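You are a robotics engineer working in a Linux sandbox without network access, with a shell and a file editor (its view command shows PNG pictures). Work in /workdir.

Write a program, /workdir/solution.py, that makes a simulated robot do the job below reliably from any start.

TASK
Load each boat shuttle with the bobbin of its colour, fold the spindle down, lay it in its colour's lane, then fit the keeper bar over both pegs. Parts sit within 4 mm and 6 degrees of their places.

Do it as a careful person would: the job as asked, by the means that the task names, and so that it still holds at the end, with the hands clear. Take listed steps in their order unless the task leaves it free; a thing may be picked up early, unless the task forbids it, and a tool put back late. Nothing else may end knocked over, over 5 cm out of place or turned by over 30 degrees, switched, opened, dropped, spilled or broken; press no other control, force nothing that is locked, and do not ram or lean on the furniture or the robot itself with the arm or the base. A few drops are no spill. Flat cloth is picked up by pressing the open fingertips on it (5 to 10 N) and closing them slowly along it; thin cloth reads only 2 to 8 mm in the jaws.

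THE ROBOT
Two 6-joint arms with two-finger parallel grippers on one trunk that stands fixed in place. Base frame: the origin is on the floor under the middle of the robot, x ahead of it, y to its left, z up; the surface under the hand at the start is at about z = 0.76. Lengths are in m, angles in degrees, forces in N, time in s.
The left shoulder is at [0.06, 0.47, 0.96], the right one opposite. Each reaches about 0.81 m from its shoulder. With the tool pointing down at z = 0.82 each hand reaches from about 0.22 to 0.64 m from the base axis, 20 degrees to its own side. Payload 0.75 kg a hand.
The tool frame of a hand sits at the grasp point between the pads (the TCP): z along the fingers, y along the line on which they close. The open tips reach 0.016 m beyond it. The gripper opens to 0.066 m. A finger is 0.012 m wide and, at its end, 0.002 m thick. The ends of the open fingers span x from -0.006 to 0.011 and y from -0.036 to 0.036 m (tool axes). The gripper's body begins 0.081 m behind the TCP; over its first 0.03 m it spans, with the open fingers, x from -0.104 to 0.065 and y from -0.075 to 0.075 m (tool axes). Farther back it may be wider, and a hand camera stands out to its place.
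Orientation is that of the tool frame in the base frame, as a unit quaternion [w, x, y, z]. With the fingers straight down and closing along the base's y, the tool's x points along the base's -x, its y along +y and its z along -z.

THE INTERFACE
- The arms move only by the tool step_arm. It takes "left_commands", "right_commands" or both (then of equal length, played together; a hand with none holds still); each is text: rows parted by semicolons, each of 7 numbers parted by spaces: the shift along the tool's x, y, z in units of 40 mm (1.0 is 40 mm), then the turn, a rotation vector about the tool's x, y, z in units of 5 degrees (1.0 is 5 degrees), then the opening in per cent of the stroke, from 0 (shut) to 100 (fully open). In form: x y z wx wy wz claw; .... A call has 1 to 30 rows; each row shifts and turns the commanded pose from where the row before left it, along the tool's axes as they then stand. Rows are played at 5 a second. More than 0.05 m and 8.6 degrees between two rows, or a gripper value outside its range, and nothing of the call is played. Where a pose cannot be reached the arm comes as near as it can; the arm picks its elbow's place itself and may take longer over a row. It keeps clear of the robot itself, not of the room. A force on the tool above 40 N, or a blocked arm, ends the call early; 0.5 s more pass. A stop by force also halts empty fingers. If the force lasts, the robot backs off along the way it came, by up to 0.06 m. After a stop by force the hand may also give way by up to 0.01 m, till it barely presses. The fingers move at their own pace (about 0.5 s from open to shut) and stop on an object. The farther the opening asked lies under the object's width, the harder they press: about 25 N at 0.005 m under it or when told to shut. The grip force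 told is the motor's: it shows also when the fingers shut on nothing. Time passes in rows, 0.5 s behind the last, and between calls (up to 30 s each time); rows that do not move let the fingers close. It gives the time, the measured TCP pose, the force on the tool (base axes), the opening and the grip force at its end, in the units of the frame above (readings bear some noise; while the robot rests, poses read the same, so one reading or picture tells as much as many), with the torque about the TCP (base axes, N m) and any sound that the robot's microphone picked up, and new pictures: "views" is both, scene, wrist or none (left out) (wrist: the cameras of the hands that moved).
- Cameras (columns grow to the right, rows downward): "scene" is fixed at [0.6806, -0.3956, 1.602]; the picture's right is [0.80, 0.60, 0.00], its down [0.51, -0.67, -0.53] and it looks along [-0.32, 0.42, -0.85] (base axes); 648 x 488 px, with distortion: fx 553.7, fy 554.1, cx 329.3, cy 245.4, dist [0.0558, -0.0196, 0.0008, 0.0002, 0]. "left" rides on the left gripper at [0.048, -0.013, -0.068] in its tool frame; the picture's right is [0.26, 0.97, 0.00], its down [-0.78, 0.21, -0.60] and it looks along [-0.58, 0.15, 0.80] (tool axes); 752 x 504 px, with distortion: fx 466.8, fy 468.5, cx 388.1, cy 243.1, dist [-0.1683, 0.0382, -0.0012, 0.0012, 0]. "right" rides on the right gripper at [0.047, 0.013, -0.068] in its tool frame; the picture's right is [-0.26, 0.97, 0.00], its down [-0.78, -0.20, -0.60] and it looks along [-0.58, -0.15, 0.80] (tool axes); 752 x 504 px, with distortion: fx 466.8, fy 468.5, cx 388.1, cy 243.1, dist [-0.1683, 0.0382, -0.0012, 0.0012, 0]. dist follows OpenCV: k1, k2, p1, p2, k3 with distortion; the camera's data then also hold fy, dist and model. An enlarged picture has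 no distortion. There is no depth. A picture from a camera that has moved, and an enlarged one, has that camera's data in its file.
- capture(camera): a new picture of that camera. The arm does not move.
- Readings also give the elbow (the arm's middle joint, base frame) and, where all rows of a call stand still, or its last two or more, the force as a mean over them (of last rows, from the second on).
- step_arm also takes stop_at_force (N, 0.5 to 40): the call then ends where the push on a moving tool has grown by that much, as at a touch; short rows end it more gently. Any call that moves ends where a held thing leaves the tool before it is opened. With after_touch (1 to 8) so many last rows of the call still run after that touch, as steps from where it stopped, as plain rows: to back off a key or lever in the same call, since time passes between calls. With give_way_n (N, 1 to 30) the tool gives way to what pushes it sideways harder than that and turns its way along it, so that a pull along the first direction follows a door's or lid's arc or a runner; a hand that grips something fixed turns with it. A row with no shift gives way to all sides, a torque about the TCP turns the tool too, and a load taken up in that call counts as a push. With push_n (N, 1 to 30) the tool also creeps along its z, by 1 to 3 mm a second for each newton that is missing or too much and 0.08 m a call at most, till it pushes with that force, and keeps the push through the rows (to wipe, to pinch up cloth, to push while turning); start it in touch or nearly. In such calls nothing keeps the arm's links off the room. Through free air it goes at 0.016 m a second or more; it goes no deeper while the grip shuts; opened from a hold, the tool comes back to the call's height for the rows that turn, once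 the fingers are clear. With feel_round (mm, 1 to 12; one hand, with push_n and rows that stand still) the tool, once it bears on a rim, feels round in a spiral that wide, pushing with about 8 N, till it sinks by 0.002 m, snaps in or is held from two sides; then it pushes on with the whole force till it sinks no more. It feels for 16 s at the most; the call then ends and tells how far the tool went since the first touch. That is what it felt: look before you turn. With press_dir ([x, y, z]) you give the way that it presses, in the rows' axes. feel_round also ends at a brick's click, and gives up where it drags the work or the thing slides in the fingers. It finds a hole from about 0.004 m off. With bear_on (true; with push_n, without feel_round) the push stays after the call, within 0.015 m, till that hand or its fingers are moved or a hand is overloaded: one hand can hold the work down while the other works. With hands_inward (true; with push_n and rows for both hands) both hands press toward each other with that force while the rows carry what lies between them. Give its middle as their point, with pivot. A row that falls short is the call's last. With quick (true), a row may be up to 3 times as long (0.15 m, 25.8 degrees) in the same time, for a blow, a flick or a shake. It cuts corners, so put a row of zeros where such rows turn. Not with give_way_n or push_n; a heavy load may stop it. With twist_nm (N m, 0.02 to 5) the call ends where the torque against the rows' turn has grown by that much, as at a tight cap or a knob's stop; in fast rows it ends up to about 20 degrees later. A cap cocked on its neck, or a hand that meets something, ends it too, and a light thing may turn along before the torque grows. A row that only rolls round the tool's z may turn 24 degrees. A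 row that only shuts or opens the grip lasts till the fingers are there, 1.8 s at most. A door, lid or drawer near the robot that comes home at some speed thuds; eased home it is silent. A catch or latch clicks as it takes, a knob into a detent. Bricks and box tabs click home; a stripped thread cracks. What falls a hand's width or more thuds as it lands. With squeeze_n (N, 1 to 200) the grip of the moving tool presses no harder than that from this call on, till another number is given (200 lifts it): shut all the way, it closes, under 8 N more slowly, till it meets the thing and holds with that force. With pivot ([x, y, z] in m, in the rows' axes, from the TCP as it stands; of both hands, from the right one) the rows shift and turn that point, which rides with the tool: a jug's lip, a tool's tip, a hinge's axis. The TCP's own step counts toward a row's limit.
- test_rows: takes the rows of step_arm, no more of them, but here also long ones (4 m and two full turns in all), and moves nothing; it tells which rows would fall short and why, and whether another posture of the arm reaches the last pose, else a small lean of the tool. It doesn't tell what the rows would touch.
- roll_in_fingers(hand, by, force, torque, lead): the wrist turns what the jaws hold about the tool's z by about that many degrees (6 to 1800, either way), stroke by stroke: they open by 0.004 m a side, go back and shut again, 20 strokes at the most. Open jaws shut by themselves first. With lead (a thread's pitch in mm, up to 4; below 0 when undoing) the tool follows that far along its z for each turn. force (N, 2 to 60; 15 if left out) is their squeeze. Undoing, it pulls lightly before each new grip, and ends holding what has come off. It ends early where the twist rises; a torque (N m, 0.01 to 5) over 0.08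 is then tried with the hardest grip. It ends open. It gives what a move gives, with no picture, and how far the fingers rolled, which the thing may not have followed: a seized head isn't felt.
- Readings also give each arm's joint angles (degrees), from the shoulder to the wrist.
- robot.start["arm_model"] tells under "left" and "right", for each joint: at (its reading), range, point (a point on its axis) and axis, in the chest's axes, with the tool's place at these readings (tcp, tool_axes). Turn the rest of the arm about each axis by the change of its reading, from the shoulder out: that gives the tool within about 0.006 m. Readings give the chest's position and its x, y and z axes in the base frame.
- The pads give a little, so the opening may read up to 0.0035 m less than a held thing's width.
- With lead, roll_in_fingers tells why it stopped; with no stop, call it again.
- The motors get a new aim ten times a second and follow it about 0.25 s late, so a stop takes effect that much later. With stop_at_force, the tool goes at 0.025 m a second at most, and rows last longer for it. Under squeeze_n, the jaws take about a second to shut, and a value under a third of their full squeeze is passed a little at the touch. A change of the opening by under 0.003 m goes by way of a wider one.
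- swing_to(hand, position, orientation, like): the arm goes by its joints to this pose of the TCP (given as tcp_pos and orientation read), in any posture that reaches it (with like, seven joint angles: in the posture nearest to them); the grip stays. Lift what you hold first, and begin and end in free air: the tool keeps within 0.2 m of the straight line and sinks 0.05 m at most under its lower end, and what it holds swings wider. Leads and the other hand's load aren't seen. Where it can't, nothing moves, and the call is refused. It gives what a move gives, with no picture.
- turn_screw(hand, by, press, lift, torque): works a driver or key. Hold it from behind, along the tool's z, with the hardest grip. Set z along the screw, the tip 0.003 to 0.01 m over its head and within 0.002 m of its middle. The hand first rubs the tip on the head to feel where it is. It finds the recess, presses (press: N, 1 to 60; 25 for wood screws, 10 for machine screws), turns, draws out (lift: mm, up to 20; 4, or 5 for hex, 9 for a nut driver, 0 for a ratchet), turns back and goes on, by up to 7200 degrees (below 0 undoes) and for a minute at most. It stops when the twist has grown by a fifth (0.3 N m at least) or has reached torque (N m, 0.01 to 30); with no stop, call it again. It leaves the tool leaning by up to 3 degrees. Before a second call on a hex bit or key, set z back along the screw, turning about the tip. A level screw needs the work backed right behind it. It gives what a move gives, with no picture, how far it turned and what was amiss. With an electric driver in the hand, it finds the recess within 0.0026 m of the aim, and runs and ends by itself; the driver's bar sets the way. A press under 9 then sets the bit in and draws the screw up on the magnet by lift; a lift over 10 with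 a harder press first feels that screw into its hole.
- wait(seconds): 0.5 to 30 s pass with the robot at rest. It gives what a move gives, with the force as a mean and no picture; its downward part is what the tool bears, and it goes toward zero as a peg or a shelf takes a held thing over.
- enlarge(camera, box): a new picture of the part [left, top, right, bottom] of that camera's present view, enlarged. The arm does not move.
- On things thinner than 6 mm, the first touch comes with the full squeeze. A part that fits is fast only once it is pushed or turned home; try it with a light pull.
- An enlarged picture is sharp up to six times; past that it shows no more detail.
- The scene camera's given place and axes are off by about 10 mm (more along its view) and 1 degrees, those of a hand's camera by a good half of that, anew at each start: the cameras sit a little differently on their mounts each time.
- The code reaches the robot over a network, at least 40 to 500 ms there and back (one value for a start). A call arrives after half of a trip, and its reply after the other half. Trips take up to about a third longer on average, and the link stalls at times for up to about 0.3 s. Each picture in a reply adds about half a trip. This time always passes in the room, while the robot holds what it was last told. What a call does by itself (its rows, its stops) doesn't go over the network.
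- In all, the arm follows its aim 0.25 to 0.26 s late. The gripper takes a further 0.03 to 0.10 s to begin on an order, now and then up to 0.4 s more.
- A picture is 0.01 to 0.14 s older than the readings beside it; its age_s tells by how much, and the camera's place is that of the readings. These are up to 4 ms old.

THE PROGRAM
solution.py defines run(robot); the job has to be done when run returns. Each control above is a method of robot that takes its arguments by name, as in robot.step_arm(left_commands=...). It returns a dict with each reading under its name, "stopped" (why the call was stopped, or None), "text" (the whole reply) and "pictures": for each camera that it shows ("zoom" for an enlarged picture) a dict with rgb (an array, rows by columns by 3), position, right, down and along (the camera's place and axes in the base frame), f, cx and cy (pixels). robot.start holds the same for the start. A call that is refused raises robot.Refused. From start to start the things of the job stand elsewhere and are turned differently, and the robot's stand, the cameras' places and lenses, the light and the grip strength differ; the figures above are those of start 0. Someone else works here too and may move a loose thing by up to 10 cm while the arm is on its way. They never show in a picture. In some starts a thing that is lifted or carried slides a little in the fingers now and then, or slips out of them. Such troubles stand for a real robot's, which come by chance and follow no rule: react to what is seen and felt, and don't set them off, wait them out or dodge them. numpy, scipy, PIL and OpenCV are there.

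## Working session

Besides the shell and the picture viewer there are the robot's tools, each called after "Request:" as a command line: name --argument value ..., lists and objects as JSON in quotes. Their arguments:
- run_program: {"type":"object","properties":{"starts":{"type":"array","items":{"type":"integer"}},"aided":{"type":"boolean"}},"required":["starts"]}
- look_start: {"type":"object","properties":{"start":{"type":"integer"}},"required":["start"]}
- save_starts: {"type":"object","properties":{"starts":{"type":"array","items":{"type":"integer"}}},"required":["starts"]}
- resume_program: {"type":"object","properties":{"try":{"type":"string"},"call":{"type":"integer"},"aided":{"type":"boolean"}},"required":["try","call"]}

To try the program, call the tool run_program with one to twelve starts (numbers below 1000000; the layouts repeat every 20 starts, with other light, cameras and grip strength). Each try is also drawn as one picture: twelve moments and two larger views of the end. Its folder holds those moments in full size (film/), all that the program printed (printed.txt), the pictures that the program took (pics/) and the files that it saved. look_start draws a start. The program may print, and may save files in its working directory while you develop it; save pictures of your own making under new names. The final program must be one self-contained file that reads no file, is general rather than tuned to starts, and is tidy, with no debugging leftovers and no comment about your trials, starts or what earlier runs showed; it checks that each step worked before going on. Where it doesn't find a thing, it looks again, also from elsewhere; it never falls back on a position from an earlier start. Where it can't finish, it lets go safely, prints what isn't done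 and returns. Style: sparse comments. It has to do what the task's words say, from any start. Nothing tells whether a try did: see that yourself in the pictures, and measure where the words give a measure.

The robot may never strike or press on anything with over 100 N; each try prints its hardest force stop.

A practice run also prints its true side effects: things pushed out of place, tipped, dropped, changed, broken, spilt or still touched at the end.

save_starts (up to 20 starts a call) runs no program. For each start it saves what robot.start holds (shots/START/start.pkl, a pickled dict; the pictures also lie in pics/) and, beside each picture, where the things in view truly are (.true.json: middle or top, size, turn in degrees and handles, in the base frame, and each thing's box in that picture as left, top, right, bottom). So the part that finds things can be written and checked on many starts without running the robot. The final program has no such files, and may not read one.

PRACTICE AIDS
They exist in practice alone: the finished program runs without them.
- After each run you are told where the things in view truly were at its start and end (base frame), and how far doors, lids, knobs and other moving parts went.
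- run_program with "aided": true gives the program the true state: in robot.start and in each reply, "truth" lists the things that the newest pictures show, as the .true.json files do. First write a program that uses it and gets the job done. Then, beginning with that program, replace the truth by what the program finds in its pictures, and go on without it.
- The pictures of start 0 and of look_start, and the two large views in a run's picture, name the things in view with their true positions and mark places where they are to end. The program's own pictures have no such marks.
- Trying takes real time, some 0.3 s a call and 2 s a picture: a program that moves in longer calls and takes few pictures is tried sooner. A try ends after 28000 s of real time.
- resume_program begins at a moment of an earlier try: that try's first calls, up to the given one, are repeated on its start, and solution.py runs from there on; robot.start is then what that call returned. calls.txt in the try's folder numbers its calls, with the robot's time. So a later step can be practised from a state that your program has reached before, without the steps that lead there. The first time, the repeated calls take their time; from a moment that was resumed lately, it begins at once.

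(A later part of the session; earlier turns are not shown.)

```bash
cd /workdir; cat dev/p1_base.py dev/p2_parts.py
```

```text
"""Loads three boat shuttles, lays them in their lanes and fits the keeper bar.

One Kalman filter holds the calibration of arms and cameras and the pose of every
part. It is fed by fitting the parts' edges to the pictures.
"""
import itertools

import cv2
import numpy as np
from scipy.linalg import block_diag
from scipy.ndimage import gaussian_filter1d
from scipy.spatial.transform import Rotation

MM = 1e-3
DEG = np.pi / 180
TABLE = 0.76
X, Y, Z = np.eye(3)
DICE = np.random.default_rng(0)


class Setback(Exception):
    """A step did not work."""


# ---------------------------------------------------------------- geometry

def turn(vector):
    return cv2.Rodrigues(np.asarray(vector, float))[0]


def turn_vector(rotation):
    return Rotation.from_matrix(rotation).as_rotvec()


def frame(position=(0, 0, 0), rotation=np.eye(3)):
    pose = np.eye(4)
    pose[:3, :3], pose[:3, 3] = rotation, position
    return pose


def shift(x=0.0, y=0.0, z=0.0):
    return frame(np.array([x, y, z]) * MM)


def spin(vector):
    return frame(rotation=turn(vector))


def twists(sixes):
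    """Poses reached by screw motions, each given as shift and turn."""
    shifts, turns = sixes[:, :3], sixes[:, 3:]
    angles = length(turns)[:, None] + 1e-4
    swept = np.cross(turns, shifts)
    poses = np.tile(np.eye(4), (len(sixes), 1, 1))
    poses[:, :3, :3] = Rotation.from_rotvec(turns).as_matrix()
    poses[:, :3, 3] = (shifts + swept * (1 - np.cos(angles)) / angles ** 2
                       + np.cross(turns, swept) * (angles - np.sin(angles)) / angles ** 3)
    return poses


def twist(six):
    return twists(six[None])[0]


def untwist(pose):
    turns = turn_vector(pose[:3, :3])
    swept = np.cross(turns, pose[:3, 3])
    return np.r_[pose[:3, 3] - swept / 2 + np.cross(turns, swept) / 12, turns]


def inverse(pose):
    return frame(-pose[:3, :3].T @ pose[:3, 3], pose[:3, :3].T)


def adjoint(pose):
    rotation = pose[:3, :3]
    return np.block([[rotation, np.cross(pose[:3, 3], rotation.T).T], [np.zeros((3, 3)), rotation]])


def carry(pose, points):
    return np.asarray(points) @ pose[:3, :3].T + pose[:3, 3]


def gap(goal, pose):
    """Shift and turn, in the base axes, that lead from pose to goal."""
    return np.r_[goal[:3, 3] - pose[:3, 3], turn_vector(goal[:3, :3] @ pose[:3, :3].T)]


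def raised(pose, height):
    return shift(z=height) @ pose


def length(vectors):
    return np.linalg.norm(vectors, axis=-1)


def unit(vectors):
    return vectors / (length(vectors)[..., None] + 1e-12)


def heading(vector):
    return np.arctan2(vector[1], vector[0])


def pointing(azimuth, tilt=0.0):
    """Tool axes for fingers that point down and lean by tilt towards the azimuth."""
    return spin(Z * azimuth) @ spin(-Y * tilt) @ spin(Y * np.pi)


def doubt(shifts, turns):
    """Covariance of a pose from its spreads in mm and degrees."""
    return np.diag(np.r_[np.ones(3) * shifts * MM, np.ones(3) * turns * DEG] ** 2)


def ramp(values, zero, one):
    return np.clip((values - zero) / (one - zero), 0, 1)


# ---------------------------------------------------------------- convex solids of eight corners

FACES = [(0, 1, 2), (4, 5, 6), (0, 1, 4), (2, 3, 6), (0, 2, 4), (1, 3, 5)]


def wedge(low, high):
    """Solid between two level rectangles, each (x0, x1, y0, y1, z) in mm."""
    return np.array([(end[i], end[2 + j], end[4]) for i in (0, 1) for j in (0, 1) for end in (low, high)]) * MM


def block(x0, x1, y0, y1, z0, z1):
    return wedge((x0, x1, y0, y1, z0), (x0, x1, y0, y1, z1))


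def post(x, radius, z0, z1):
    return block(x - radius, x + radius, -radius, radius, z0, z1)


def planes(solids):
    a, b, c = np.moveaxis(solids[:, FACES], 2, 0)
    normals = unit(np.cross(b - a, c - a))
    normals *= np.sign(np.sum((a - solids.mean(1, keepdims=True)) * normals, -1, keepdims=True))
    return normals, np.sum(normals * a, -1)


def skin(solids, step=9 * MM):
    """Points all over the surfaces of the solids."""
    points = []
    for solid in solids:
        marks = [np.linspace(0, 1, int(length(solid[k] - solid[0]) / step) + 2) for k in (4, 2, 1)]
        grid = np.array(list(itertools.product(*marks)))
        grid = grid[((grid == 0) | (grid == 1)).any(1)]
        shares = [np.where(corner, grid, 1 - grid).prod(1) for corner in itertools.product((0, 1), repeat=3)]
        points.append(np.transpose(shares) @ solid)
    return np.concatenate(points)


def room(points, solids):
    """Least distance of the points from the solids; below zero if one is inside."""
    normals, offsets = planes(solids)
    heights = (points @ normals.reshape(-1, 3).T - offsets.ravel()).reshape(len(points), len(solids), 6)
    return heights.max(2).min(initial=1.0)


def hidden(eye, points, solids):
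    normals, offsets = planes(solids)
    rays = points - eye
    rates = (rays @ normals.reshape(-1, 3).T).reshape(len(points), len(solids), 6) + 1e-12
    meets = (offsets - normals @ eye) / rates
    enters = np.where(rates < 0, meets, 0).max(2)
    leaves = np.minimum(np.where(rates > 0, meets, 1).min(2), 1 - MM / length(rays)[:, None])
    return (enters < leaves).any(1)


# ---------------------------------------------------------------- the filter

class Belief:
    """Joint covariance of all estimated frames."""

    def __init__(self):
        self.nodes = []
        self.covariance = np.zeros((0, 0))

    def enrol(self, node, spread):
        self.nodes.append(node)
        self.covariance = block_diag(self.covariance, spread)
        return slice(len(self.covariance) - 6, len(self.covariance))

    def relation(self, node, origin):
        """Pose of node seen from origin, and its change (in node's axes) with the state."""
        if origin is None:
            return node.pose, adjoint(inverse(node.pose)) @ node.sway()
        return inverse(origin.pose) @ node.pose, adjoint(inverse(node.pose)) @ (node.sway() - origin.sway())

    def spread(self, node, origin):
        change = self.relation(node, origin)[1]
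        return change @ self.covariance @ change.T

    def surprise(self, node, origin, seen, weight):
        expected, change = self.relation(node, origin)
        rows, miss = weight @ change, weight @ untwist(inverse(expected) @ seen)
        return miss @ np.linalg.solve(rows @ self.covariance @ rows.T + np.eye(6), miss)

    def observe(self, node, origin, seen, weight):
        """Iterated update with a measured pose; weight is the root of its information."""
        total = np.zeros(len(self.covariance))
        for _ in range(3):
            expected, change = self.relation(node, origin)
            rows, miss = weight @ change, weight @ untwist(inverse(expected) @ seen)
            gain = np.linalg.solve(rows @ self.covariance @ rows.T + np.eye(6), rows @ self.covariance).T
            step = gain @ (miss + rows @ total) - total
            total += step
            for other in self.nodes:
                other.correct(step[other.slot])
        kept = np.eye(len(total)) - gain @ rows
        self.covariance = kept @ self.covariance @ kept.T + gain @ gain.T + np.diag((0.04 * total) ** 2)


class Node:
    """A frame whose place on its parent is estimated."""

    def __init__(self, belief, spread, parent=None, local=np.eye(4)):
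        self.belief, self.parent, self.local = belief, parent, local
        self.slot = belief.enrol(self, spread)

    @property
    def pose(self):
        return self.local if self.parent is None else self.parent.pose @ self.local

    def sway(self):
        """Twist of this frame, in the base axes, per unit of each state."""
        change = np.zeros((6, len(self.belief.covariance))) if self.parent is None else self.parent.sway()
        change[:, self.slot] += self.own_sway()
        return change

    def own_sway(self):
        return adjoint(self.pose)

    def correct(self, error):
        self.local = self.local @ twist(error)

    def loosen(self, spread):
        self.belief.covariance[self.slot, self.slot] += spread

    def reset(self, parent, local, spread):
        self.parent, self.local = parent, local
        self.belief.covariance[self.slot] = self.belief.covariance[:, self.slot] = 0
        self.loosen(spread)

    def attach(self, parent, spread):
        """From now on the frame rides on parent."""
        mapping = np.eye(len(self.belief.covariance))
        self.local, mapping[self.slot] = self.belief.relation(self, parent)
        self.belief.covariance = mapping @ self.belief.covariance @ mapping.T
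        self.parent = parent
        self.loosen(spread)

    def rides_on(self, node):
        return self is node or self.parent is not None and self.parent.rides_on(node)


# ---------------------------------------------------------------- the parts, in mm from the bottom centre

COLOURS = ("yellow", "teal", "purple")
CONTRASTS = {"teal": (-1, .5, .5), "purple": (.4, -1, .6), "yellow": (.3, .7, -1),
             "dark": (-.33, -.34, -.33), "white": (.1, .1, .8), "any": (0, 0, 0)}


def ring(x, z, radius, count=24):
    angles = np.arange(count) * 2 * np.pi / count
    normals = np.c_[np.cos(angles), np.sin(angles), np.zeros(count)]
    return np.array([x, 0, z]) + radius * normals, normals, np.cross(Z, normals)


def border(centre, half_x, half_y, step=5, corner=2):
    points, normals = [], []
    for normal, distance, half in ((X, half_x, half_y), (-X, half_x, half_y), (Y, half_y, half_x), (-Y, half_y, half_x)):
        count = max(1, round(2 * (half - corner) / step))
        places = ((np.arange(count) + 0.5) / count * 2 - 1) * (half - corner)
        points.append(centre + normal * distance + np.outer(places, np.cross(Z, normal)))
        normals.append(np.tile(normal, (count, 1)))
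    normals = np.concatenate(normals)
    return np.concatenate(points), normals, np.cross(Z, normals)


def flanks(x, radius, z0, z1, count, eye):
    """Outline of an upright rod as seen from the eye."""
    towards = (eye - X * x) * (1, 1, 0)
    share = min(radius / length(towards), 0.99)
    sides = [side * np.cross(Z, unit(towards)) * np.sqrt(1 - share ** 2) + unit(towards) * share for side in (1, -1)]
    normals = np.repeat(sides, count, 0)
    heights = np.tile(np.linspace(z0, z1, count), 2)
    return X * x + np.outer(heights, Z) + radius * normals, normals, np.tile(Z, (2 * count, 1))


def facing(edge, eye):
    return np.sum(unit(eye - edge[0]) * edge[1], 1)


def lattice(xs, ys, zs):
    return np.array(list(itertools.product(xs, ys, zs)), float)


class Part(Node):
    """edges(eye) yields (edge, what is stronger inside it, which of its points show);
    probes() yields (points, tint, weight), where a weight below zero asks for another tint."""
    rests = ((np.eye(4), 0),)
    flips = (np.eye(4),)
    round = False

    def __init__(self, belief, colour=None):
        super().__init__(belief, doubt(0, 0))
        self.colour, self.found = colour, False
        self.name = f"{colour or ''} {type(self).__name__.lower()}".strip()
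        self.skin = skin(self.solids)


class Shuttle(Part):
    solids = np.array([block(-72, 72, -18, 18, 0, 26), block(-85, 85, -14, 14, 0, 26), block(-95, 95, -8, 8, 0, 26)])
    flips = (np.eye(4), spin(Z * np.pi))
    hinge = shift(-52, 0, 16)

    def edges(self, eye):
        for x in (-74, 74):
            yield ring(x, 26.4, 8.1), self.colour, True
        yield border((-5.05, 0, 26), 55.25, 14), "dark", True
        xs = np.r_[np.arange(2, 55, 6), 66, 75, 83, 91]
        widths = np.r_[np.full(9, 17.9), 17.5, 15.05, 11.3, 6]
        slopes = np.r_[np.zeros(9), .16, .37, .56, .72]
        for end, side in itertools.product((1, -1), repeat=2):
            normals = unit(np.c_[end * slopes, np.full(len(xs), side), 0 * xs])
            edge = np.c_[end * xs, side * widths, np.full(len(xs), 26)], normals, np.cross(Z, normals)
            yield edge, "any", facing(edge, eye) < -0.03

    def probes(self):
        for x in (-74, 74):
            yield np.r_[ring(x, 26, 2, 2)[0], ring(x, 26, 5.5, 6)[0]], self.colour, 1
            yield ring(x, 26, 11, 8)[0], self.colour, -0.7
        yield np.r_[lattice((-88, -63, 57, 88), (0,), (26,)), lattice((-45, -15, 15, 45), (-16, 16), (26,))], "wood", 0.7


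class Spindle(Part):
    """Its frame lies in the hinge, with z along the rod."""
    solids = np.array([post(0, 2, 10, 98)])
    tip = 98
    collar = 12

    def edges(self, eye):
        yield flanks(0, 1.95, 18, 90, 16, eye), "any", True

    def probes(self):
        return ()


class Bobbin(Part):
    solids = np.array([post(0, 10, 0, 84)])
    rests = ((np.eye(4), 10), (spin(Y * np.pi / 2), 10.5), (spin(Y * np.pi / 2), 25))
    round = True

    def edges(self, eye):
        yield flanks(0, 10.2, 8, 76, 18, eye), self.colour, True
        for end, outwards in ((0, -1), (84, 1)):
            slant = unit(eye - Z * end)[2] * outwards
            rim, neck = ring(0, end - 0.15 * outwards, 10.3, 32), ring(0, end - 3.65 * outwards, 10.2, 32)
            front = facing(rim, eye)
            if slant > 0.15:
                yield rim, "white", front < -0.1
                yield neck, "not " + self.colour, front > 0.15
            else:
                yield neck, self.colour, front > 0.15
            if slant > 0.6:
                yield ring(0, end - 1.55 * outwards, 2.9, 12), "dark", True

    def probes(self):
        yield lattice((7,), (-6.5, 0, 6.5), (10, 25, 42, 59, 72)), self.colour, 1
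        yield lattice((0,), (-14, 14), (10, 25, 42, 59, 74)), self.colour, -0.8
        yield np.r_[lattice((-5, 5), (-5, 5), (84,)), lattice((11,), (-3, 3), (-3,))], self.colour, -1
        yield lattice((-5, 5), (-5, 5), (84,)), "white", 0.8


class Rack(Part):
    lanes = {"purple": -56, "yellow": 0, "teal": 56}
    pegs = (-97, 97)
    floor, top, shoulder, pin = 10, 17, 39, 59
    solids = np.array([block(-110, 110, -104, 104, 0, 16.5)]
                      + [post(x, *size) for x in pegs for size in ((8, 17, 39), (4, 39, 59))])

    def edges(self, eye):
        for colour, x in self.lanes.items():
            for y in (-100.5, 100.5):
                yield border((x, y, 17.3), 18, 2.5), colour, True
            rim = border((x, 0, 17), 19, 96.2, 8, 4)
            yield rim, "dark", facing(rim, eye) < -0.2
            felt, normals, tangents = border((x, 0, 10.3), 15.9, 93.1, 8, 5)
            covered = np.sum((eye - felt) * normals, 1) * 6.7 / max(eye[2] - 10.3, 1) - 3.1
            yield (felt - normals * np.maximum(covered, 0)[:, None], normals, tangents), colour, True
        outline = border((0, 0, 17), 110, 104, 8, 7)
        yield outline, "any", facing(outline, eye) < -0.03
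        for x in self.pegs:
            yield flanks(x, 7.9, 20, 36, 4, eye), "any", True
            yield flanks(x, 3.9, 44, 55, 4, eye), "any", True

    def probes(self):
        for colour, x in self.lanes.items():
            yield lattice((x - 9, x + 9), (-85, -40, 0, 40, 85), (12,)), colour, 1
            yield lattice((x - 13, x + 13), (-100.5, 100.5), (17,)), colour, 1
            yield np.r_[lattice((x - 23, x + 23), (-80, 80), (17,)), lattice((x,), (-108, 108), (17,))], colour, -1
        yield lattice((-104, -82, -28, 28, 82, 104), (-97, -45, 45, 97), (17,)), "wood", 0.7


class Bar(Part):
    solids = np.array([block(-110, 110, -10, 10, 0, 14)])

    def edges(self, eye):
        for x in Rack.pegs:
            yield ring(x, 14, 4.9, 16), "any", True
        top, bottom = border((0, 0, 13.8), 110, 10, 5, 4), border((0, 0, 0.2), 110, 10, 14, 4)
        yield top, "any", True
        yield bottom, "any", facing(bottom, eye) > 0.15

    def probes(self):
        yield np.r_[lattice(range(-84, 85, 28), (-6, 6), (14,)), lattice((-106, 106), (-4, 4), (14,))], "brown", 1
        yield np.r_[lattice(range(-96, 97, 32), (-19, 19), (7,)), lattice((-119, 119), (-4, 4), (7,))], "brown", -1
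```

```bash
cd /workdir; cat dev/p3_view.py dev/p4_arm.py
```

```text
# ---------------------------------------------------------------- pictures

TINTS = ("teal", "purple", "yellow", "wood", "brown", "white")


def camera_pose(picture):
    axes = np.transpose([picture["right"], picture["down"], picture["along"]])
    return frame(picture["position"], Rotation.from_matrix(axes).as_matrix())


def tint_maps(rgb):
    """How well each pixel has each of the TINTS, from -1 to 1."""
    hue, saturation, value = cv2.split(cv2.cvtColor(cv2.GaussianBlur(rgb, (0, 0), 0.8), cv2.COLOR_RGB2HSV))
    lit = ramp(value, 0.04, 0.1)

    def tint(hues, saturations):
        return np.interp(hue, hues, (0, 1, 1, 0)) * np.interp(saturation, saturations, (0, 1, 1, 0)) * lit

    maps = (tint((155, 167, 192, 205), (.14, .26, 1, 2)),
            tint((275, 292, 330, 345), (.12, .22, 1, 2)),
            tint((37, 43, 60, 70), (.36, .5, 1, 2)),
            tint((24, 30, 50, 60), (.05, .13, .55, .7)) * ramp(value, .15, .3),
            tint((5, 14, 28, 33), (.18, .3, 1, 2)),
            ramp(saturation, .25, .15) * ramp(value, .35, .5))
    return np.array([cv2.GaussianBlur(2 * m - 1, (0, 0), 1) for m in maps], np.float32)


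class View:
    """A picture. Poses are given in its camera's frame."""

    def __init__(self, picture, camera, arm_solids):
        self.rgb = picture["rgb"].astype(np.float32) / 255
        self.camera = camera
        self.focal = np.array([picture["f"], picture.get("fy", picture["f"])])
        self.centre = np.array([picture["cx"], picture["cy"]])
        self.distortion = picture.get("dist", np.zeros(5))
        self.size = np.array(self.rgb.shape[1::-1])
        self.tints = tint_maps(self.rgb)
        pixels = lattice(range(0, self.size[0], 12), range(0, self.size[1], 12), (0,))[:, :2]
        rays = carry(camera.pose, self.rays(pixels) * 3)
        covered = hidden(camera.pose[:3, 3], rays, arm_solids).reshape(-1, -(-self.size[1] // 12)).T
        self.tints *= 1 - cv2.resize(covered.astype(np.float32), self.size)

    def project(self, points):
        k1, k2, p1, p2, _ = self.distortion
        x, y = (np.clip(points[..., k] / np.maximum(points[..., 2], MM), -1.5, 1.5) for k in (0, 1))
        r = x * x + y * y
        gain = 1 + r * (k1 + r * k2)
        return np.stack([x * gain + 2 * p1 * x * y + p2 * (r + 2 * x * x),
                         y * gain + 2 * p2 * x * y + p1 * (r + 2 * y * y)], -1) * self.focal + self.centre

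    def rays(self, pixels):
        rays = np.c_[(pixels - self.centre) / self.focal, np.ones(len(pixels))]
        for _ in range(6):
            rays[:, :2] += (pixels - self.project(rays)) / self.focal
        return rays

    def shows(self, points):
        pixels = self.project(points)
        return (points[:, 2] > 20 * MM) & (pixels > 4).all(1) & (pixels < self.size - 5).all(1)

    def likeness(self, part, poses):
        """How well the tints in the picture agree with the part at each pose, up to 1."""
        groups = list(part.probes())
        points = np.concatenate([g[0] for g in groups]) * MM
        tints = np.concatenate([[TINTS.index(g[1])] * len(g[0]) for g in groups])
        weights = np.concatenate([[g[2]] * len(g[0]) for g in groups])
        axes, origins = poses[:, :3, :3], poses[:, :3, 3]
        if part.round:
            side = unit(np.cross(origins, axes[:, :, 2]))
            axes = np.stack([np.cross(side, axes[:, :, 2]), side, axes[:, :, 2]], 2)
        pixels = np.rint(self.project(points @ axes.transpose(0, 2, 1) + origins[:, None])).astype(int)
        inside = np.clip(pixels, 0, self.size - 1)
        values = self.tints[tints, inside[..., 1], inside[..., 0]] * (inside == pixels).all(2)
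        return values @ weights / np.abs(weights).sum()

    def sift(self, part, poses, spread, count):
        """The likeliest few distinct poses, after climbing from the best of those given."""
        poses = poses[np.argsort(-self.likeness(part, poses))[:60]]
        for scale in (1, 0.6, 0.35, 0.2):
            steps = DICE.multivariate_normal(np.zeros(6), spread * scale ** 2, (len(poses), 40))
            steps[:, 0] = 0
            trials = poses[:, None] @ twists(steps.reshape(-1, 6)).reshape(len(poses), -1, 4, 4)
            scores = self.likeness(part, trials.reshape(-1, 4, 4)).reshape(len(poses), -1)
            poses = trials[np.arange(len(poses)), scores.argmax(1)]
        chosen = []
        for pose in poses[np.argsort(-scores.max(1))]:
            if all(length(pose[:3, 3] - other[:3, 3]) > 6 * MM for other in chosen):
                chosen.append(pose)
        return chosen[:count]

    def scatter(self, part, count=12000):
        """Resting poses that put some probe of the part on some pixel of that probe's tint."""
        groups = [g for g in part.probes() if g[2] == 1]
        eye, poses = self.camera.pose[:3, 3], [np.zeros((0, 4, 4))]
        for (points, tint, _), (rest, height) in itertools.product(groups, part.rests):
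            pixels = np.argwhere(self.tints[TINTS.index(tint)] > 0)[:, ::-1]
            if len(pixels):
                share = count * 3 // (len(groups) * len(part.rests))
                rays = self.rays(DICE.choice(pixels, share)) @ self.camera.pose[:3, :3].T
                trials = twists(np.outer(DICE.uniform(-np.pi, np.pi, share), np.r_[0, 0, 0, Z])) @ rest
                offsets = np.einsum("nij,nj->ni", trials[:, :3, :3], DICE.choice(points, share) * MM)
                depths = (TABLE + height * MM + offsets[:, 2] - eye[2]) / np.minimum(rays[:, 2], -1e-6)
                trials[:, :3, 3] = eye + rays * depths[:, None] - offsets
                poses.append(trials[(np.abs(trials[:, :2, 3] - (0.48, 0.1)) < (0.24, 0.62)).all(1)])
        return inverse(self.camera.pose) @ np.concatenate(poses)

    def outline(self, part, pose, solids):
        """Points, normals, tangents and contrasts of the part's edges that show."""
        rows = []
        for edge, contrast, shown in part.edges(inverse(pose)[:3, 3] / MM):
            weights = np.array(CONTRASTS[contrast.split()[-1]]) * (-1 if " " in contrast else 1)
            rows.append(np.c_[edge[0] * MM, edge[1], edge[2], np.tile(weights, (len(edge[0]), 1))][
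                np.broadcast_to(shown, len(edge[0]))])
        rows = np.concatenate(rows)
        points = carry(pose, rows[:, :3])
        return np.split(rows[self.shows(points) & ~hidden(np.zeros(3), points, solids)], 4, 1)

    def trace(self, pose, outline, reach):
        """Looks across each edge point for the real edge: its place, its normal and whether it is there."""
        points, normals, tangents, contrasts = outline
        pixels = self.project(carry(pose, points))
        along = unit(self.project(carry(pose, points + 1e-4 * tangents)) - pixels)
        across = along[:, ::-1] * (1, -1)
        across *= np.sign(np.sum((self.project(carry(pose, points + 1e-4 * normals)) - pixels) * across, 1))[:, None]
        steps = np.arange(-reach - 3, reach + 3.01, 0.5)
        grid = (pixels[:, None, None] + steps[:, None, None] * across[:, None, None]
                + np.arange(-2, 3)[:, None] * along[:, None, None]).astype(np.float32)
        samples = cv2.remap(self.rgb, grid.reshape(len(points), -1, 2), None, cv2.INTER_CUBIC,
                            borderMode=cv2.BORDER_REPLICATE)
        slopes = -2 * gaussian_filter1d(samples.reshape(*grid.shape[:3], 3).mean(2), 1.6, axis=1, order=1)
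        strength = np.where(contrasts.any(1)[:, None], np.sum(slopes * contrasts[:, None], 2), 0.58 * length(slopes))
        peaks = (strength >= np.roll(strength, 1, 1)) & (strength > np.roll(strength, -1, 1)) & (np.abs(steps) <= reach)
        best = np.where(peaks, strength * np.exp(-0.8 * (steps / reach) ** 2), -1).argmax(1).clip(1, len(steps) - 2)
        before, peak, after = (strength[np.arange(len(points)), best + k] for k in (-1, 0, 1))
        offsets = steps[best] + 0.25 * (before - after) / np.minimum(before - 2 * peak + after, -1e-9)
        return pixels + offsets[:, None] * across, across, peaks[np.arange(len(points)), best] & (peak > 0.01)

    def fit(self, part, guess, spread, solids):
        """Pulls the part's edges onto those in the picture."""
        error, prior = np.zeros(6), np.linalg.inv(spread)
        scale = self.focal[0] * MM / max(length(guess[:3, 3]), 0.08)
        for reach in np.maximum(np.array([4, 3, 2, 1.2, 0.7, 0.7]) * scale, [4, 4, 3, 2.5, 2, 2]):
            pose = guess @ twist(error)
            outline = self.outline(part, pose, solids)
            points = outline[0]
            if len(points) < 16:
                return Sighting(pose)
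            pixels, across, there = self.trace(pose, outline, reach)
            for _ in range(3):
                pose = guess @ twist(error)
                misses = np.sum((pixels - self.project(carry(pose, points + 1e-5 * np.r_[[0 * X], np.eye(3)][:, None])))
                                * across, 2)
                pulls = (misses[0] - misses[1:]).T / 1e-5
                change = np.c_[pulls, np.cross(points, pulls)]
                weights = there / (1 + (misses[0] / (0.25 * reach)) ** 2) / (0.25 * reach) ** 2 * min(1, 40 / len(points))
                information = change.T @ (change * weights[:, None])
                error += np.linalg.solve(information + prior, change.T @ (weights * misses[0]) - prior @ error)
        hits = there & (np.abs(misses[0]) < 0.35 * reach)
        return Sighting(guess @ twist(error), information, hits.sum(), len(hits))


class Sighting:
    """A fitted pose, with how many of the part's edge points were met."""

    def __init__(self, pose, information=np.zeros((6, 6)), hits=0, points=0):
        self.pose, self.hits, self.points = pose, hits, points
        self.share = hits / max(points, 1)
        floor = doubt(0.12, 0.06) + block_diag(np.outer(*[inverse(pose)[:3, 3] * 0.002] * 2), np.zeros((3, 3)))
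        values, vectors = np.linalg.eigh(np.linalg.solve(np.eye(6) + information @ floor, information))
        self.weight = np.sqrt(np.maximum(values, 0))[:, None] * vectors.T


# ---------------------------------------------------------------- arms

JOINTS = [0, 1, 3, 4, 5, 6]
OPEN = 66
FRICTION = np.array([.35, .6, .48, .35, .3, .4]) * DEG
SAG = np.array([0, 0, -.22, 0, .08, 0]) * DEG


class Linkage(Node):
    """An arm's six joints. Its state is their zero offsets."""

    def __init__(self, belief, model, chest):
        super().__init__(belief, np.diag((np.array([1, 1, 1, 3, 3, 3]) * DEG) ** 2), Node(belief, doubt(9, 0.05)))
        self.zero = np.radians(model["at"])[JOINTS]
        self.limits = np.radians(model["range"])[JOINTS]
        self.axes = unit(np.array(model["axis"])[JOINTS])
        self.pivots = np.array(model["point"])[JOINTS] + chest
        self.end = frame(model["tcp"] + chest, Rotation.from_matrix(np.transpose(model["tool_axes"])).as_matrix())
        self.offsets, self.angles = np.zeros(6), self.zero
        self.correct(np.zeros(6))

    def chain(self, angles):
        """Tool pose, joint axes and joint places of the ideal arm."""
        pose, axes, pivots = np.eye(4), [], []
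        for axis, pivot, angle in zip(self.axes, self.pivots, angles - self.zero):
            axes.append(pose[:3, :3] @ axis)
            pivots.append(carry(pose, pivot))
            rotation = turn(axis * angle)
            pose = pose @ frame(pivot - rotation @ pivot, rotation)
        return pose @ self.end, np.array(axes), np.array(pivots)

    def jacobian(self, angles):
        pose, axes, pivots = self.chain(angles)
        return pose, np.r_[np.cross(axes, pose[:3, 3] - pivots).T, axes.T]

    def own_sway(self):
        _, axes, pivots = self.chain(self.angles + self.offsets)
        return adjoint(self.parent.pose) @ np.r_[np.cross(pivots, axes).T, axes.T]

    def correct(self, error):
        self.offsets = self.offsets + error
        self.local = self.chain(self.angles + self.offsets)[0]

    def read(self, angles, tool):
        """Takes the joint readings, refined by the finer reading of the tool's pose."""
        pose, jacobian = self.jacobian(angles)
        trust = np.r_[[1 / (0.07 * MM)] * 3, [1 / (0.05 * DEG)] * 3]
        rows = np.r_[jacobian * trust[:, None], np.eye(6) / (0.04 * DEG)]
        self.angles = angles + np.linalg.lstsq(rows, np.r_[gap(tool, pose) * trust, np.zeros(6)], rcond=None)[0]
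        self.correct(np.zeros(6))

    def tool_at(self, angles):
        return self.parent.pose @ self.chain(angles + self.offsets)[0]

    def solve(self, goal, angles):
        """Joint readings that put the real tool at the goal, or None."""
        goal, angles = inverse(self.parent.pose) @ goal, angles + self.offsets
        for _ in range(20):
            pose, jacobian = self.jacobian(angles)
            error = gap(goal, pose)
            if np.abs(error).max() < 1e-5:
                angles = (angles - self.offsets + np.pi) % (2 * np.pi) - np.pi
                return angles if self.slack(angles) > 0 else None
            step = np.linalg.solve(jacobian.T @ jacobian + 1e-5 * np.eye(6), jacobian.T @ error)
            angles = angles + step / max(1, np.abs(step).max() / 0.5)
        return None

    def slack(self, angles):
        """How far the posture is from joint limits, a straight elbow and a straight wrist."""
        return min((angles - self.limits[:, 0]).min() - 4 * DEG, (self.limits[:, 1] - angles).min() - 4 * DEG,
                   angles[2] - 24 * DEG, angles[4] - 14 * DEG)


def finger_solids(opening):
    y = opening / 2
    finger = np.array([wedge((-13, 15, y, y + 14, -14), (-6, 7, y, y + 2, 16)),
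                       wedge((-26, 27, y, y + 30, -62), (-13, 15, y, y + 14, -14)),
                       block(12, 32, y, y + 34, -62, -35)])
    return np.r_[finger, finger * (1, -1, 1)]


def link_solid(start, end, radius):
    axes = Rotation.align_vectors([end - start], [Z])[0].as_matrix()
    return carry(frame(start, axes), post(0, radius, 0, length(end - start) / MM))


class Arm:
    def __init__(self, robot, belief, side):
        self.robot, self.side, start = robot, side, robot.start
        self.linkage = Linkage(belief, start["arm_model"][side], np.array(start["chest position"]))
        self.tool = Node(belief, doubt(0, 0), self.linkage)
        self.read(start)
        mount = inverse(self.tool.pose) @ camera_pose(start["pictures"][side])
        self.camera = Node(belief, doubt(7, 0.7), self.tool, mount)
        y = mount[1, 3] / MM
        self.body = np.array([block(38, 72, y - 17, y + 17, -86, -52), block(-35, 65, -75, 75, -135, -81),
                              block(-104, -35, -40, 40, -170, -95), block(-45, 45, -45, 45, -245, -135)])
        self.home = self.aim = self.angles
        self.leads = np.array([SAG - FRICTION, SAG + FRICTION])
        self.claw = 100

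    @property
    def angles(self):
        return self.linkage.angles

    def read(self, reply):
        self.reply = reply
        axes = Rotation.from_quat(np.roll(reply[self.side + "_orientation"], -1)).as_matrix()
        self.linkage.read(np.radians(reply[self.side + "_joint angles"])[JOINTS], frame(reply[self.side + "_tcp_pos"], axes))
        self.tool.reset(self.linkage, np.eye(4), doubt(0.15, 0.04))
        self.opening = reply[self.side + "_grip_width"] / MM

    def solids(self, angles=None, opening=None):
        """Six solids for the fingers, four for the hand and two for the arm, in the base frame."""
        angles = self.angles if angles is None else angles
        tool, _, pivots = self.linkage.chain(angles + self.linkage.offsets)
        hand = carry(tool, np.r_[finger_solids(self.opening if opening is None else opening), self.body])
        links = [link_solid(pivots[2], pivots[4], 40), link_solid(pivots[1], pivots[2], 45)]
        return carry(self.linkage.parent.pose, np.r_[hand, links])

    def line(self, goals, angles=None):
        """Postures along straight lines through the tool poses, or None."""
        path = [self.angles if angles is None else angles]
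        for goal in goals:
            start = self.linkage.tool_at(path[-1])
            way = gap(goal, start)
            count = int(max(length(way[:3]) / (15 * MM), length(way[3:]) / (5 * DEG))) + 1
            for share in np.arange(1, count + 1) / count:
                pose = frame(start[:3, 3] + share * way[:3], turn(share * way[3:]) @ start[:3, :3])
                angles = self.linkage.solve(pose, path[-1])
                if angles is None or np.abs(angles - path[-1]).max() > 25 * DEG:
                    return None
                path.append(angles)
        return path

    def posture(self, goal):
        """Joint readings for the goal with the elbow up and the wrist bent down, or None."""
        wrist = carry(goal, (0, 0, -0.2)) - self.linkage.pivots[1]
        if length(wrist) > 0.62:
            return None
        seed = self.home + np.r_[(heading(wrist) - heading(self.linkage.end[:3, 3] - self.linkage.pivots[1]))
                                 * np.sign(self.linkage.axes[0, 2]), np.zeros(5)]
        seed[5] += untwist(inverse(self.linkage.tool_at(seed)) @ goal)[5] * np.sign(self.linkage.axes[5] @ self.linkage.end[:3, 2])
        return self.linkage.solve(goal, seed)

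    def paced(self, path, pace):
        """The path in rows of at most pace mm, with a gentle start and end."""
        poses = [self.linkage.chain(angles)[0] for angles in path]
        steps = [max(length(gap(b, a)[:3]) / (pace * MM), length(gap(b, a)[3:]) / (pace * 0.2 * DEG),
                     np.abs(qb - qa).max() / (pace * 0.2 * DEG))
                 for a, b, qa, qb in zip(poses, poses[1:], path, path[1:])]
        marks = np.r_[0, np.cumsum(steps)]
        speeds = np.ones(int(marks[-1] + 1.5))
        speeds[[0, -1]] = 0.5
        times = np.cumsum(speeds) / speeds.sum() * marks[-1]
        return np.transpose([np.interp(times, marks, joint) for joint in np.transpose(path)])

    def follow(self, path, pace=30, free=True):
        """Moves along the postures. Each joint is led by its friction, which is learnt in free air."""
        aims, last, ways = [], self.angles, np.zeros(6)
        for angles in self.paced(path, pace):
            moving = np.abs(angles - last) > 0.05 * DEG
            ways, last = np.where(moving, np.sign(angles - last), ways), np.where(moving, angles, last)
            lead = np.choose(ways.astype(int) + 1, (self.leads[0], self.leads.mean(0), self.leads[1]))
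            aims.append(angles + lead)
        self.play(aims)
        if free:
            error = np.clip(aims[-1] - self.angles - lead, -DEG, DEG) * np.abs(ways)
            self.leads += error * np.where([ways < 0, ways > 0], 0.5, 0.3)

    def play(self, aims, views="none"):
        for first in range(0, len(aims), 30):
            poses = [self.linkage.chain(angles)[0] for angles in [self.aim, *aims[first:first + 30]]]
            rows = [gap(inverse(a) @ b, np.eye(4)) / np.repeat([40 * MM, 5 * DEG], 3) for a, b in zip(poses, poses[1:])]
            text = ";".join(" ".join(f"{value:.5f}" for value in (*row, self.claw)) for row in rows)
            self.read(self.robot.step_arm(**{self.side + "_commands": text}, views=views))
            self.aim = aims[first:first + 30][-1]
            if self.reply["stopped"]:
                self.aim = self.angles + self.leads.mean(0)
                raise Setback(f"the {self.side} arm stopped: {self.reply['stopped']}")

    def go(self, *goals, pace=20, free=True):
        path = self.line(goals)
        if path is None:
            raise Setback(f"the {self.side} arm cannot reach")
        self.follow(path, pace, free)

    def miss(self, goal, points):
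        """Offsets, in mm, of points that ride on the tool from where they would be at the goal."""
        return (carry(self.tool.pose, points) - carry(goal, points)) / MM

    def settle(self, goal, tolerance, points=((0, 0, 0),), tries=6):
        """Goes to the goal and nudges till the points are within tolerance (mm across; twice that in height)."""
        for _ in range(tries):
            if length(self.miss(goal, points) * (1, 1, 0.5)).max() < tolerance:
                return True
            self.go(goal)
        return length(self.miss(goal, points) * (1, 1, 0.5)).max() < tolerance

    def grip(self, opening, rows=1):
        self.claw = np.clip(100 * opening / OPEN, 0, 100)
        self.play([self.aim] * rows)
```

```bash
cd /workdir; cat dev/p5_world.py dev/p6_plan.py
```

```text
# ---------------------------------------------------------------- what is where

class World:
    def __init__(self, robot):
        self.robot, self.belief = robot, Belief()
        self.arms = [Arm(robot, self.belief, side) for side in ("left", "right")]
        overview = robot.start["pictures"]["scene"]
        self.scene_camera = Node(self.belief, doubt((8, 8, 16), 1), local=camera_pose(overview))
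        self.overview = View(overview, self.scene_camera, self.arm_solids(self.scene_camera))
        self.rack, self.bar = Rack(self.belief), Bar(self.belief)
        self.shuttles, self.spindles, self.bobbins = (
            {colour: kind(self.belief, colour) for colour in COLOURS} for kind in (Shuttle, Spindle, Bobbin))
        self.loose = [self.rack, *self.shuttles.values(), *self.bobbins.values(), self.bar]
        self.parts = self.loose + list(self.spindles.values())

    def holder(self, part):
        return next((arm for arm in self.arms if part.rides_on(arm.tool)), None)

    def arm_solids(self, camera):
        return np.concatenate([arm.solids()[:6 if camera is arm.camera else None] for arm in self.arms])

    def glance(self, arm, *wanted):
        arm.play([arm.aim], views="wrist")
        return self.study(arm.reply["pictures"][arm.side], arm.camera, wanted)

    def scan(self, *wanted):
        return self.study(self.robot.capture(camera="scene")["pictures"]["scene"], self.scene_camera, wanted)

    def zoom(self, points, *wanted):
        """Enlarges the scene picture round the points."""
        pixels = self.overview.project(carry(inverse(self.scene_camera.pose), points))
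        size = self.overview.size
        half = size / 2 * np.clip(((np.ptp(pixels, axis=0) + 30) / size).max(), 1 / 6, 1)
        middle = np.clip((pixels.min(0) + pixels.max(0)) / 2, half, size - half)
        box = [int(value) for value in (*(middle - half), *(middle + half))]
        return self.study(self.robot.enlarge(camera="scene", box=box)["pictures"]["zoom"], self.scene_camera, wanted)

    def inspect(self, *parts):
        return self.zoom(np.concatenate([carry(part.pose, part.skin) for part in parts]), *parts)

    def study(self, picture, camera, wanted=()):
        """Updates all parts in the picture, hunts for those wanted, and gives the ones seen."""
        view = View(picture, camera, self.arm_solids(camera))
        order = sorted(self.loose, key=lambda part: (part.round, part not in wanted and part is not self.rack))
        return [part for part in order if self.locate(view, part, part in wanted and part.parent is None)]

    def locate(self, view, part, hunt):
        to_camera = inverse(view.camera.pose)
        others = [carry(p.pose, p.solids) for p in self.parts if p.found and p is not part]
        solids = carry(to_camera, np.concatenate(others + [self.arm_solids(view.camera)]))
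        best = None
        if part.found:
            expected, spread = to_camera @ part.pose, self.belief.spread(part, view.camera)
            if view.shows(carry(expected, part.skin)).mean() > 0.1:
                drift = doubt(4, 5) if self.holder(part) else doubt((5, 5, 1.5), (1, 1, 3))
                draws = expected @ twists(DICE.multivariate_normal(np.zeros(6), 2 * spread + drift, 3000))
                guesses = [expected] + view.sift(part, draws, (spread + drift) / 9, 2)
                best = self.best_fit(view, part, guesses, spread + doubt(3, 2), solids)
        if best is None and hunt:
            draws = view.scatter(part)
            guesses = view.sift(part, draws, doubt((4, 4, 2), 2), 5) if len(draws) else []
            guesses = [guess @ flip for guess in guesses for flip in part.flips]
            best = self.best_fit(view, part, guesses, doubt(4, 2), solids, anew=True)
            if best is not None:
                self.discover(part, view.camera.pose @ best.pose)
        if best is None:
            return False
        if self.belief.surprise(part, view.camera, best.pose, best.weight) > 30:
            part.loosen(doubt(4, 5) if self.holder(part) else doubt((10, 10, 2), (2, 2, 6)))
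        self.belief.observe(part, view.camera, best.pose, best.weight)
        return True

    def best_fit(self, view, part, guesses, spread, solids, anew=False):
        sightings = [view.fit(part, guess, spread, solids) for guess in guesses]
        sightings = [s for s in sightings if s.share > 0.6 and view.likeness(part, s.pose[None])[0] > (0.35 if anew else 0.05)]
        return max(sightings, key=lambda s: s.hits - s.points / 2, default=None)

    def discover(self, part, pose):
        """Starts a part afresh, resting on the table or on something near its height."""
        rest, height = min(part.rests, key=lambda r: abs(abs(r[0][2, 2]) - abs(pose[2, 2])) + abs(TABLE + r[1] * MM - pose[2, 3]))
        along = pose[:3, 2] if abs(rest[2, 2]) < 0.5 else pose[:3, 0]
        level = frame((*pose[:2, 3], TABLE + height * MM)) @ spin(Z * heading(along)) @ rest
        part.reset(None, level, doubt((30, 30, 6), (3, 3, 0)) if part.round else doubt((30, 30, 1), (0.5, 0.5, 20)))
        part.found = True
        if isinstance(part, Shuttle) and not self.spindles[part.colour].found:
            self.spindles[part.colour].reset(part, part.hinge, doubt(0.05, (0.05, 0.3, 0.05)))
            self.spindles[part.colour].found = True


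# ---------------------------------------------------------------- keeping clear

class Surroundings:
    """What an arm, with all that it holds, has to keep clear of. Distances are in mm."""

    def __init__(self, world, arm, spared=()):
        self.arm = arm
        parts = [p for p in world.parts if p.found and not any(p.rides_on(s) for s in (arm.tool, *spared))]
        others = [other.solids() for other in world.arms if other is not arm]
        self.solids = np.concatenate([carry(p.pose, p.solids) for p in parts] + others)
        self.points = np.concatenate([carry(p.pose, p.skin) for p in parts] + [s.reshape(-1, 3) for s in others])
        self.load = [carry(inverse(arm.tool.pose) @ p.pose, p.solids) for p in world.parts if p.rides_on(arm.tool)]

    def distances(self, solids):
        corners = solids.reshape(-1, 3)
        near = ((self.points > corners.min(0) - 0.04) & (self.points < corners.max(0) + 0.04)).all(1)
        return min(room(self.points[near], solids), room(corners, self.solids), corners[:, 2].min() - TABLE) / MM

    def clearance(self, angles, opening=None):
        """For the fingers and for the rest of the arm."""
        solids = self.arm.solids(angles, opening)
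        return self.distances(solids[:6]), min(self.distances(solids[6:]), (solids[6:, :, 2].min() - TABLE) / MM - 15)

    def least(self, angles):
        load = [self.distances(carry(self.arm.linkage.tool_at(angles), solids)) for solids in self.load]
        return min(*self.clearance(angles), *load)

    def route(self, goal):
        """The lowest clear way to the posture: up by the shoulder, across and down."""
        start = self.arm.angles
        needed = min(15, self.least(start) - 2, self.least(goal) - 2)
        for lift in (0, 3, 6, 10, 14, 19, 25, 32):
            top = min(self.arm.linkage.tool_at(angles)[2, 3] for angles in (start, goal)) + lift * 8 * MM
            corners = [start]
            for angles in (start, goal):
                rise = max(0, top - self.arm.linkage.tool_at(angles)[2, 3]) / (8 * MM) * DEG
                corners.append(angles - rise * np.eye(6)[1])
            corners.append(goal)
            path = [start] + [angles for a, b in zip(corners, corners[1:])
                              for angles in np.linspace(a, b, int(np.abs(b - a).max() / (2.5 * DEG)) + 2)[1:]]
            if all(self.least(angles) >= needed for angles in DICE.permutation(path)):
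                return path
        raise Setback(f"the {self.arm.side} arm finds no clear way")
```

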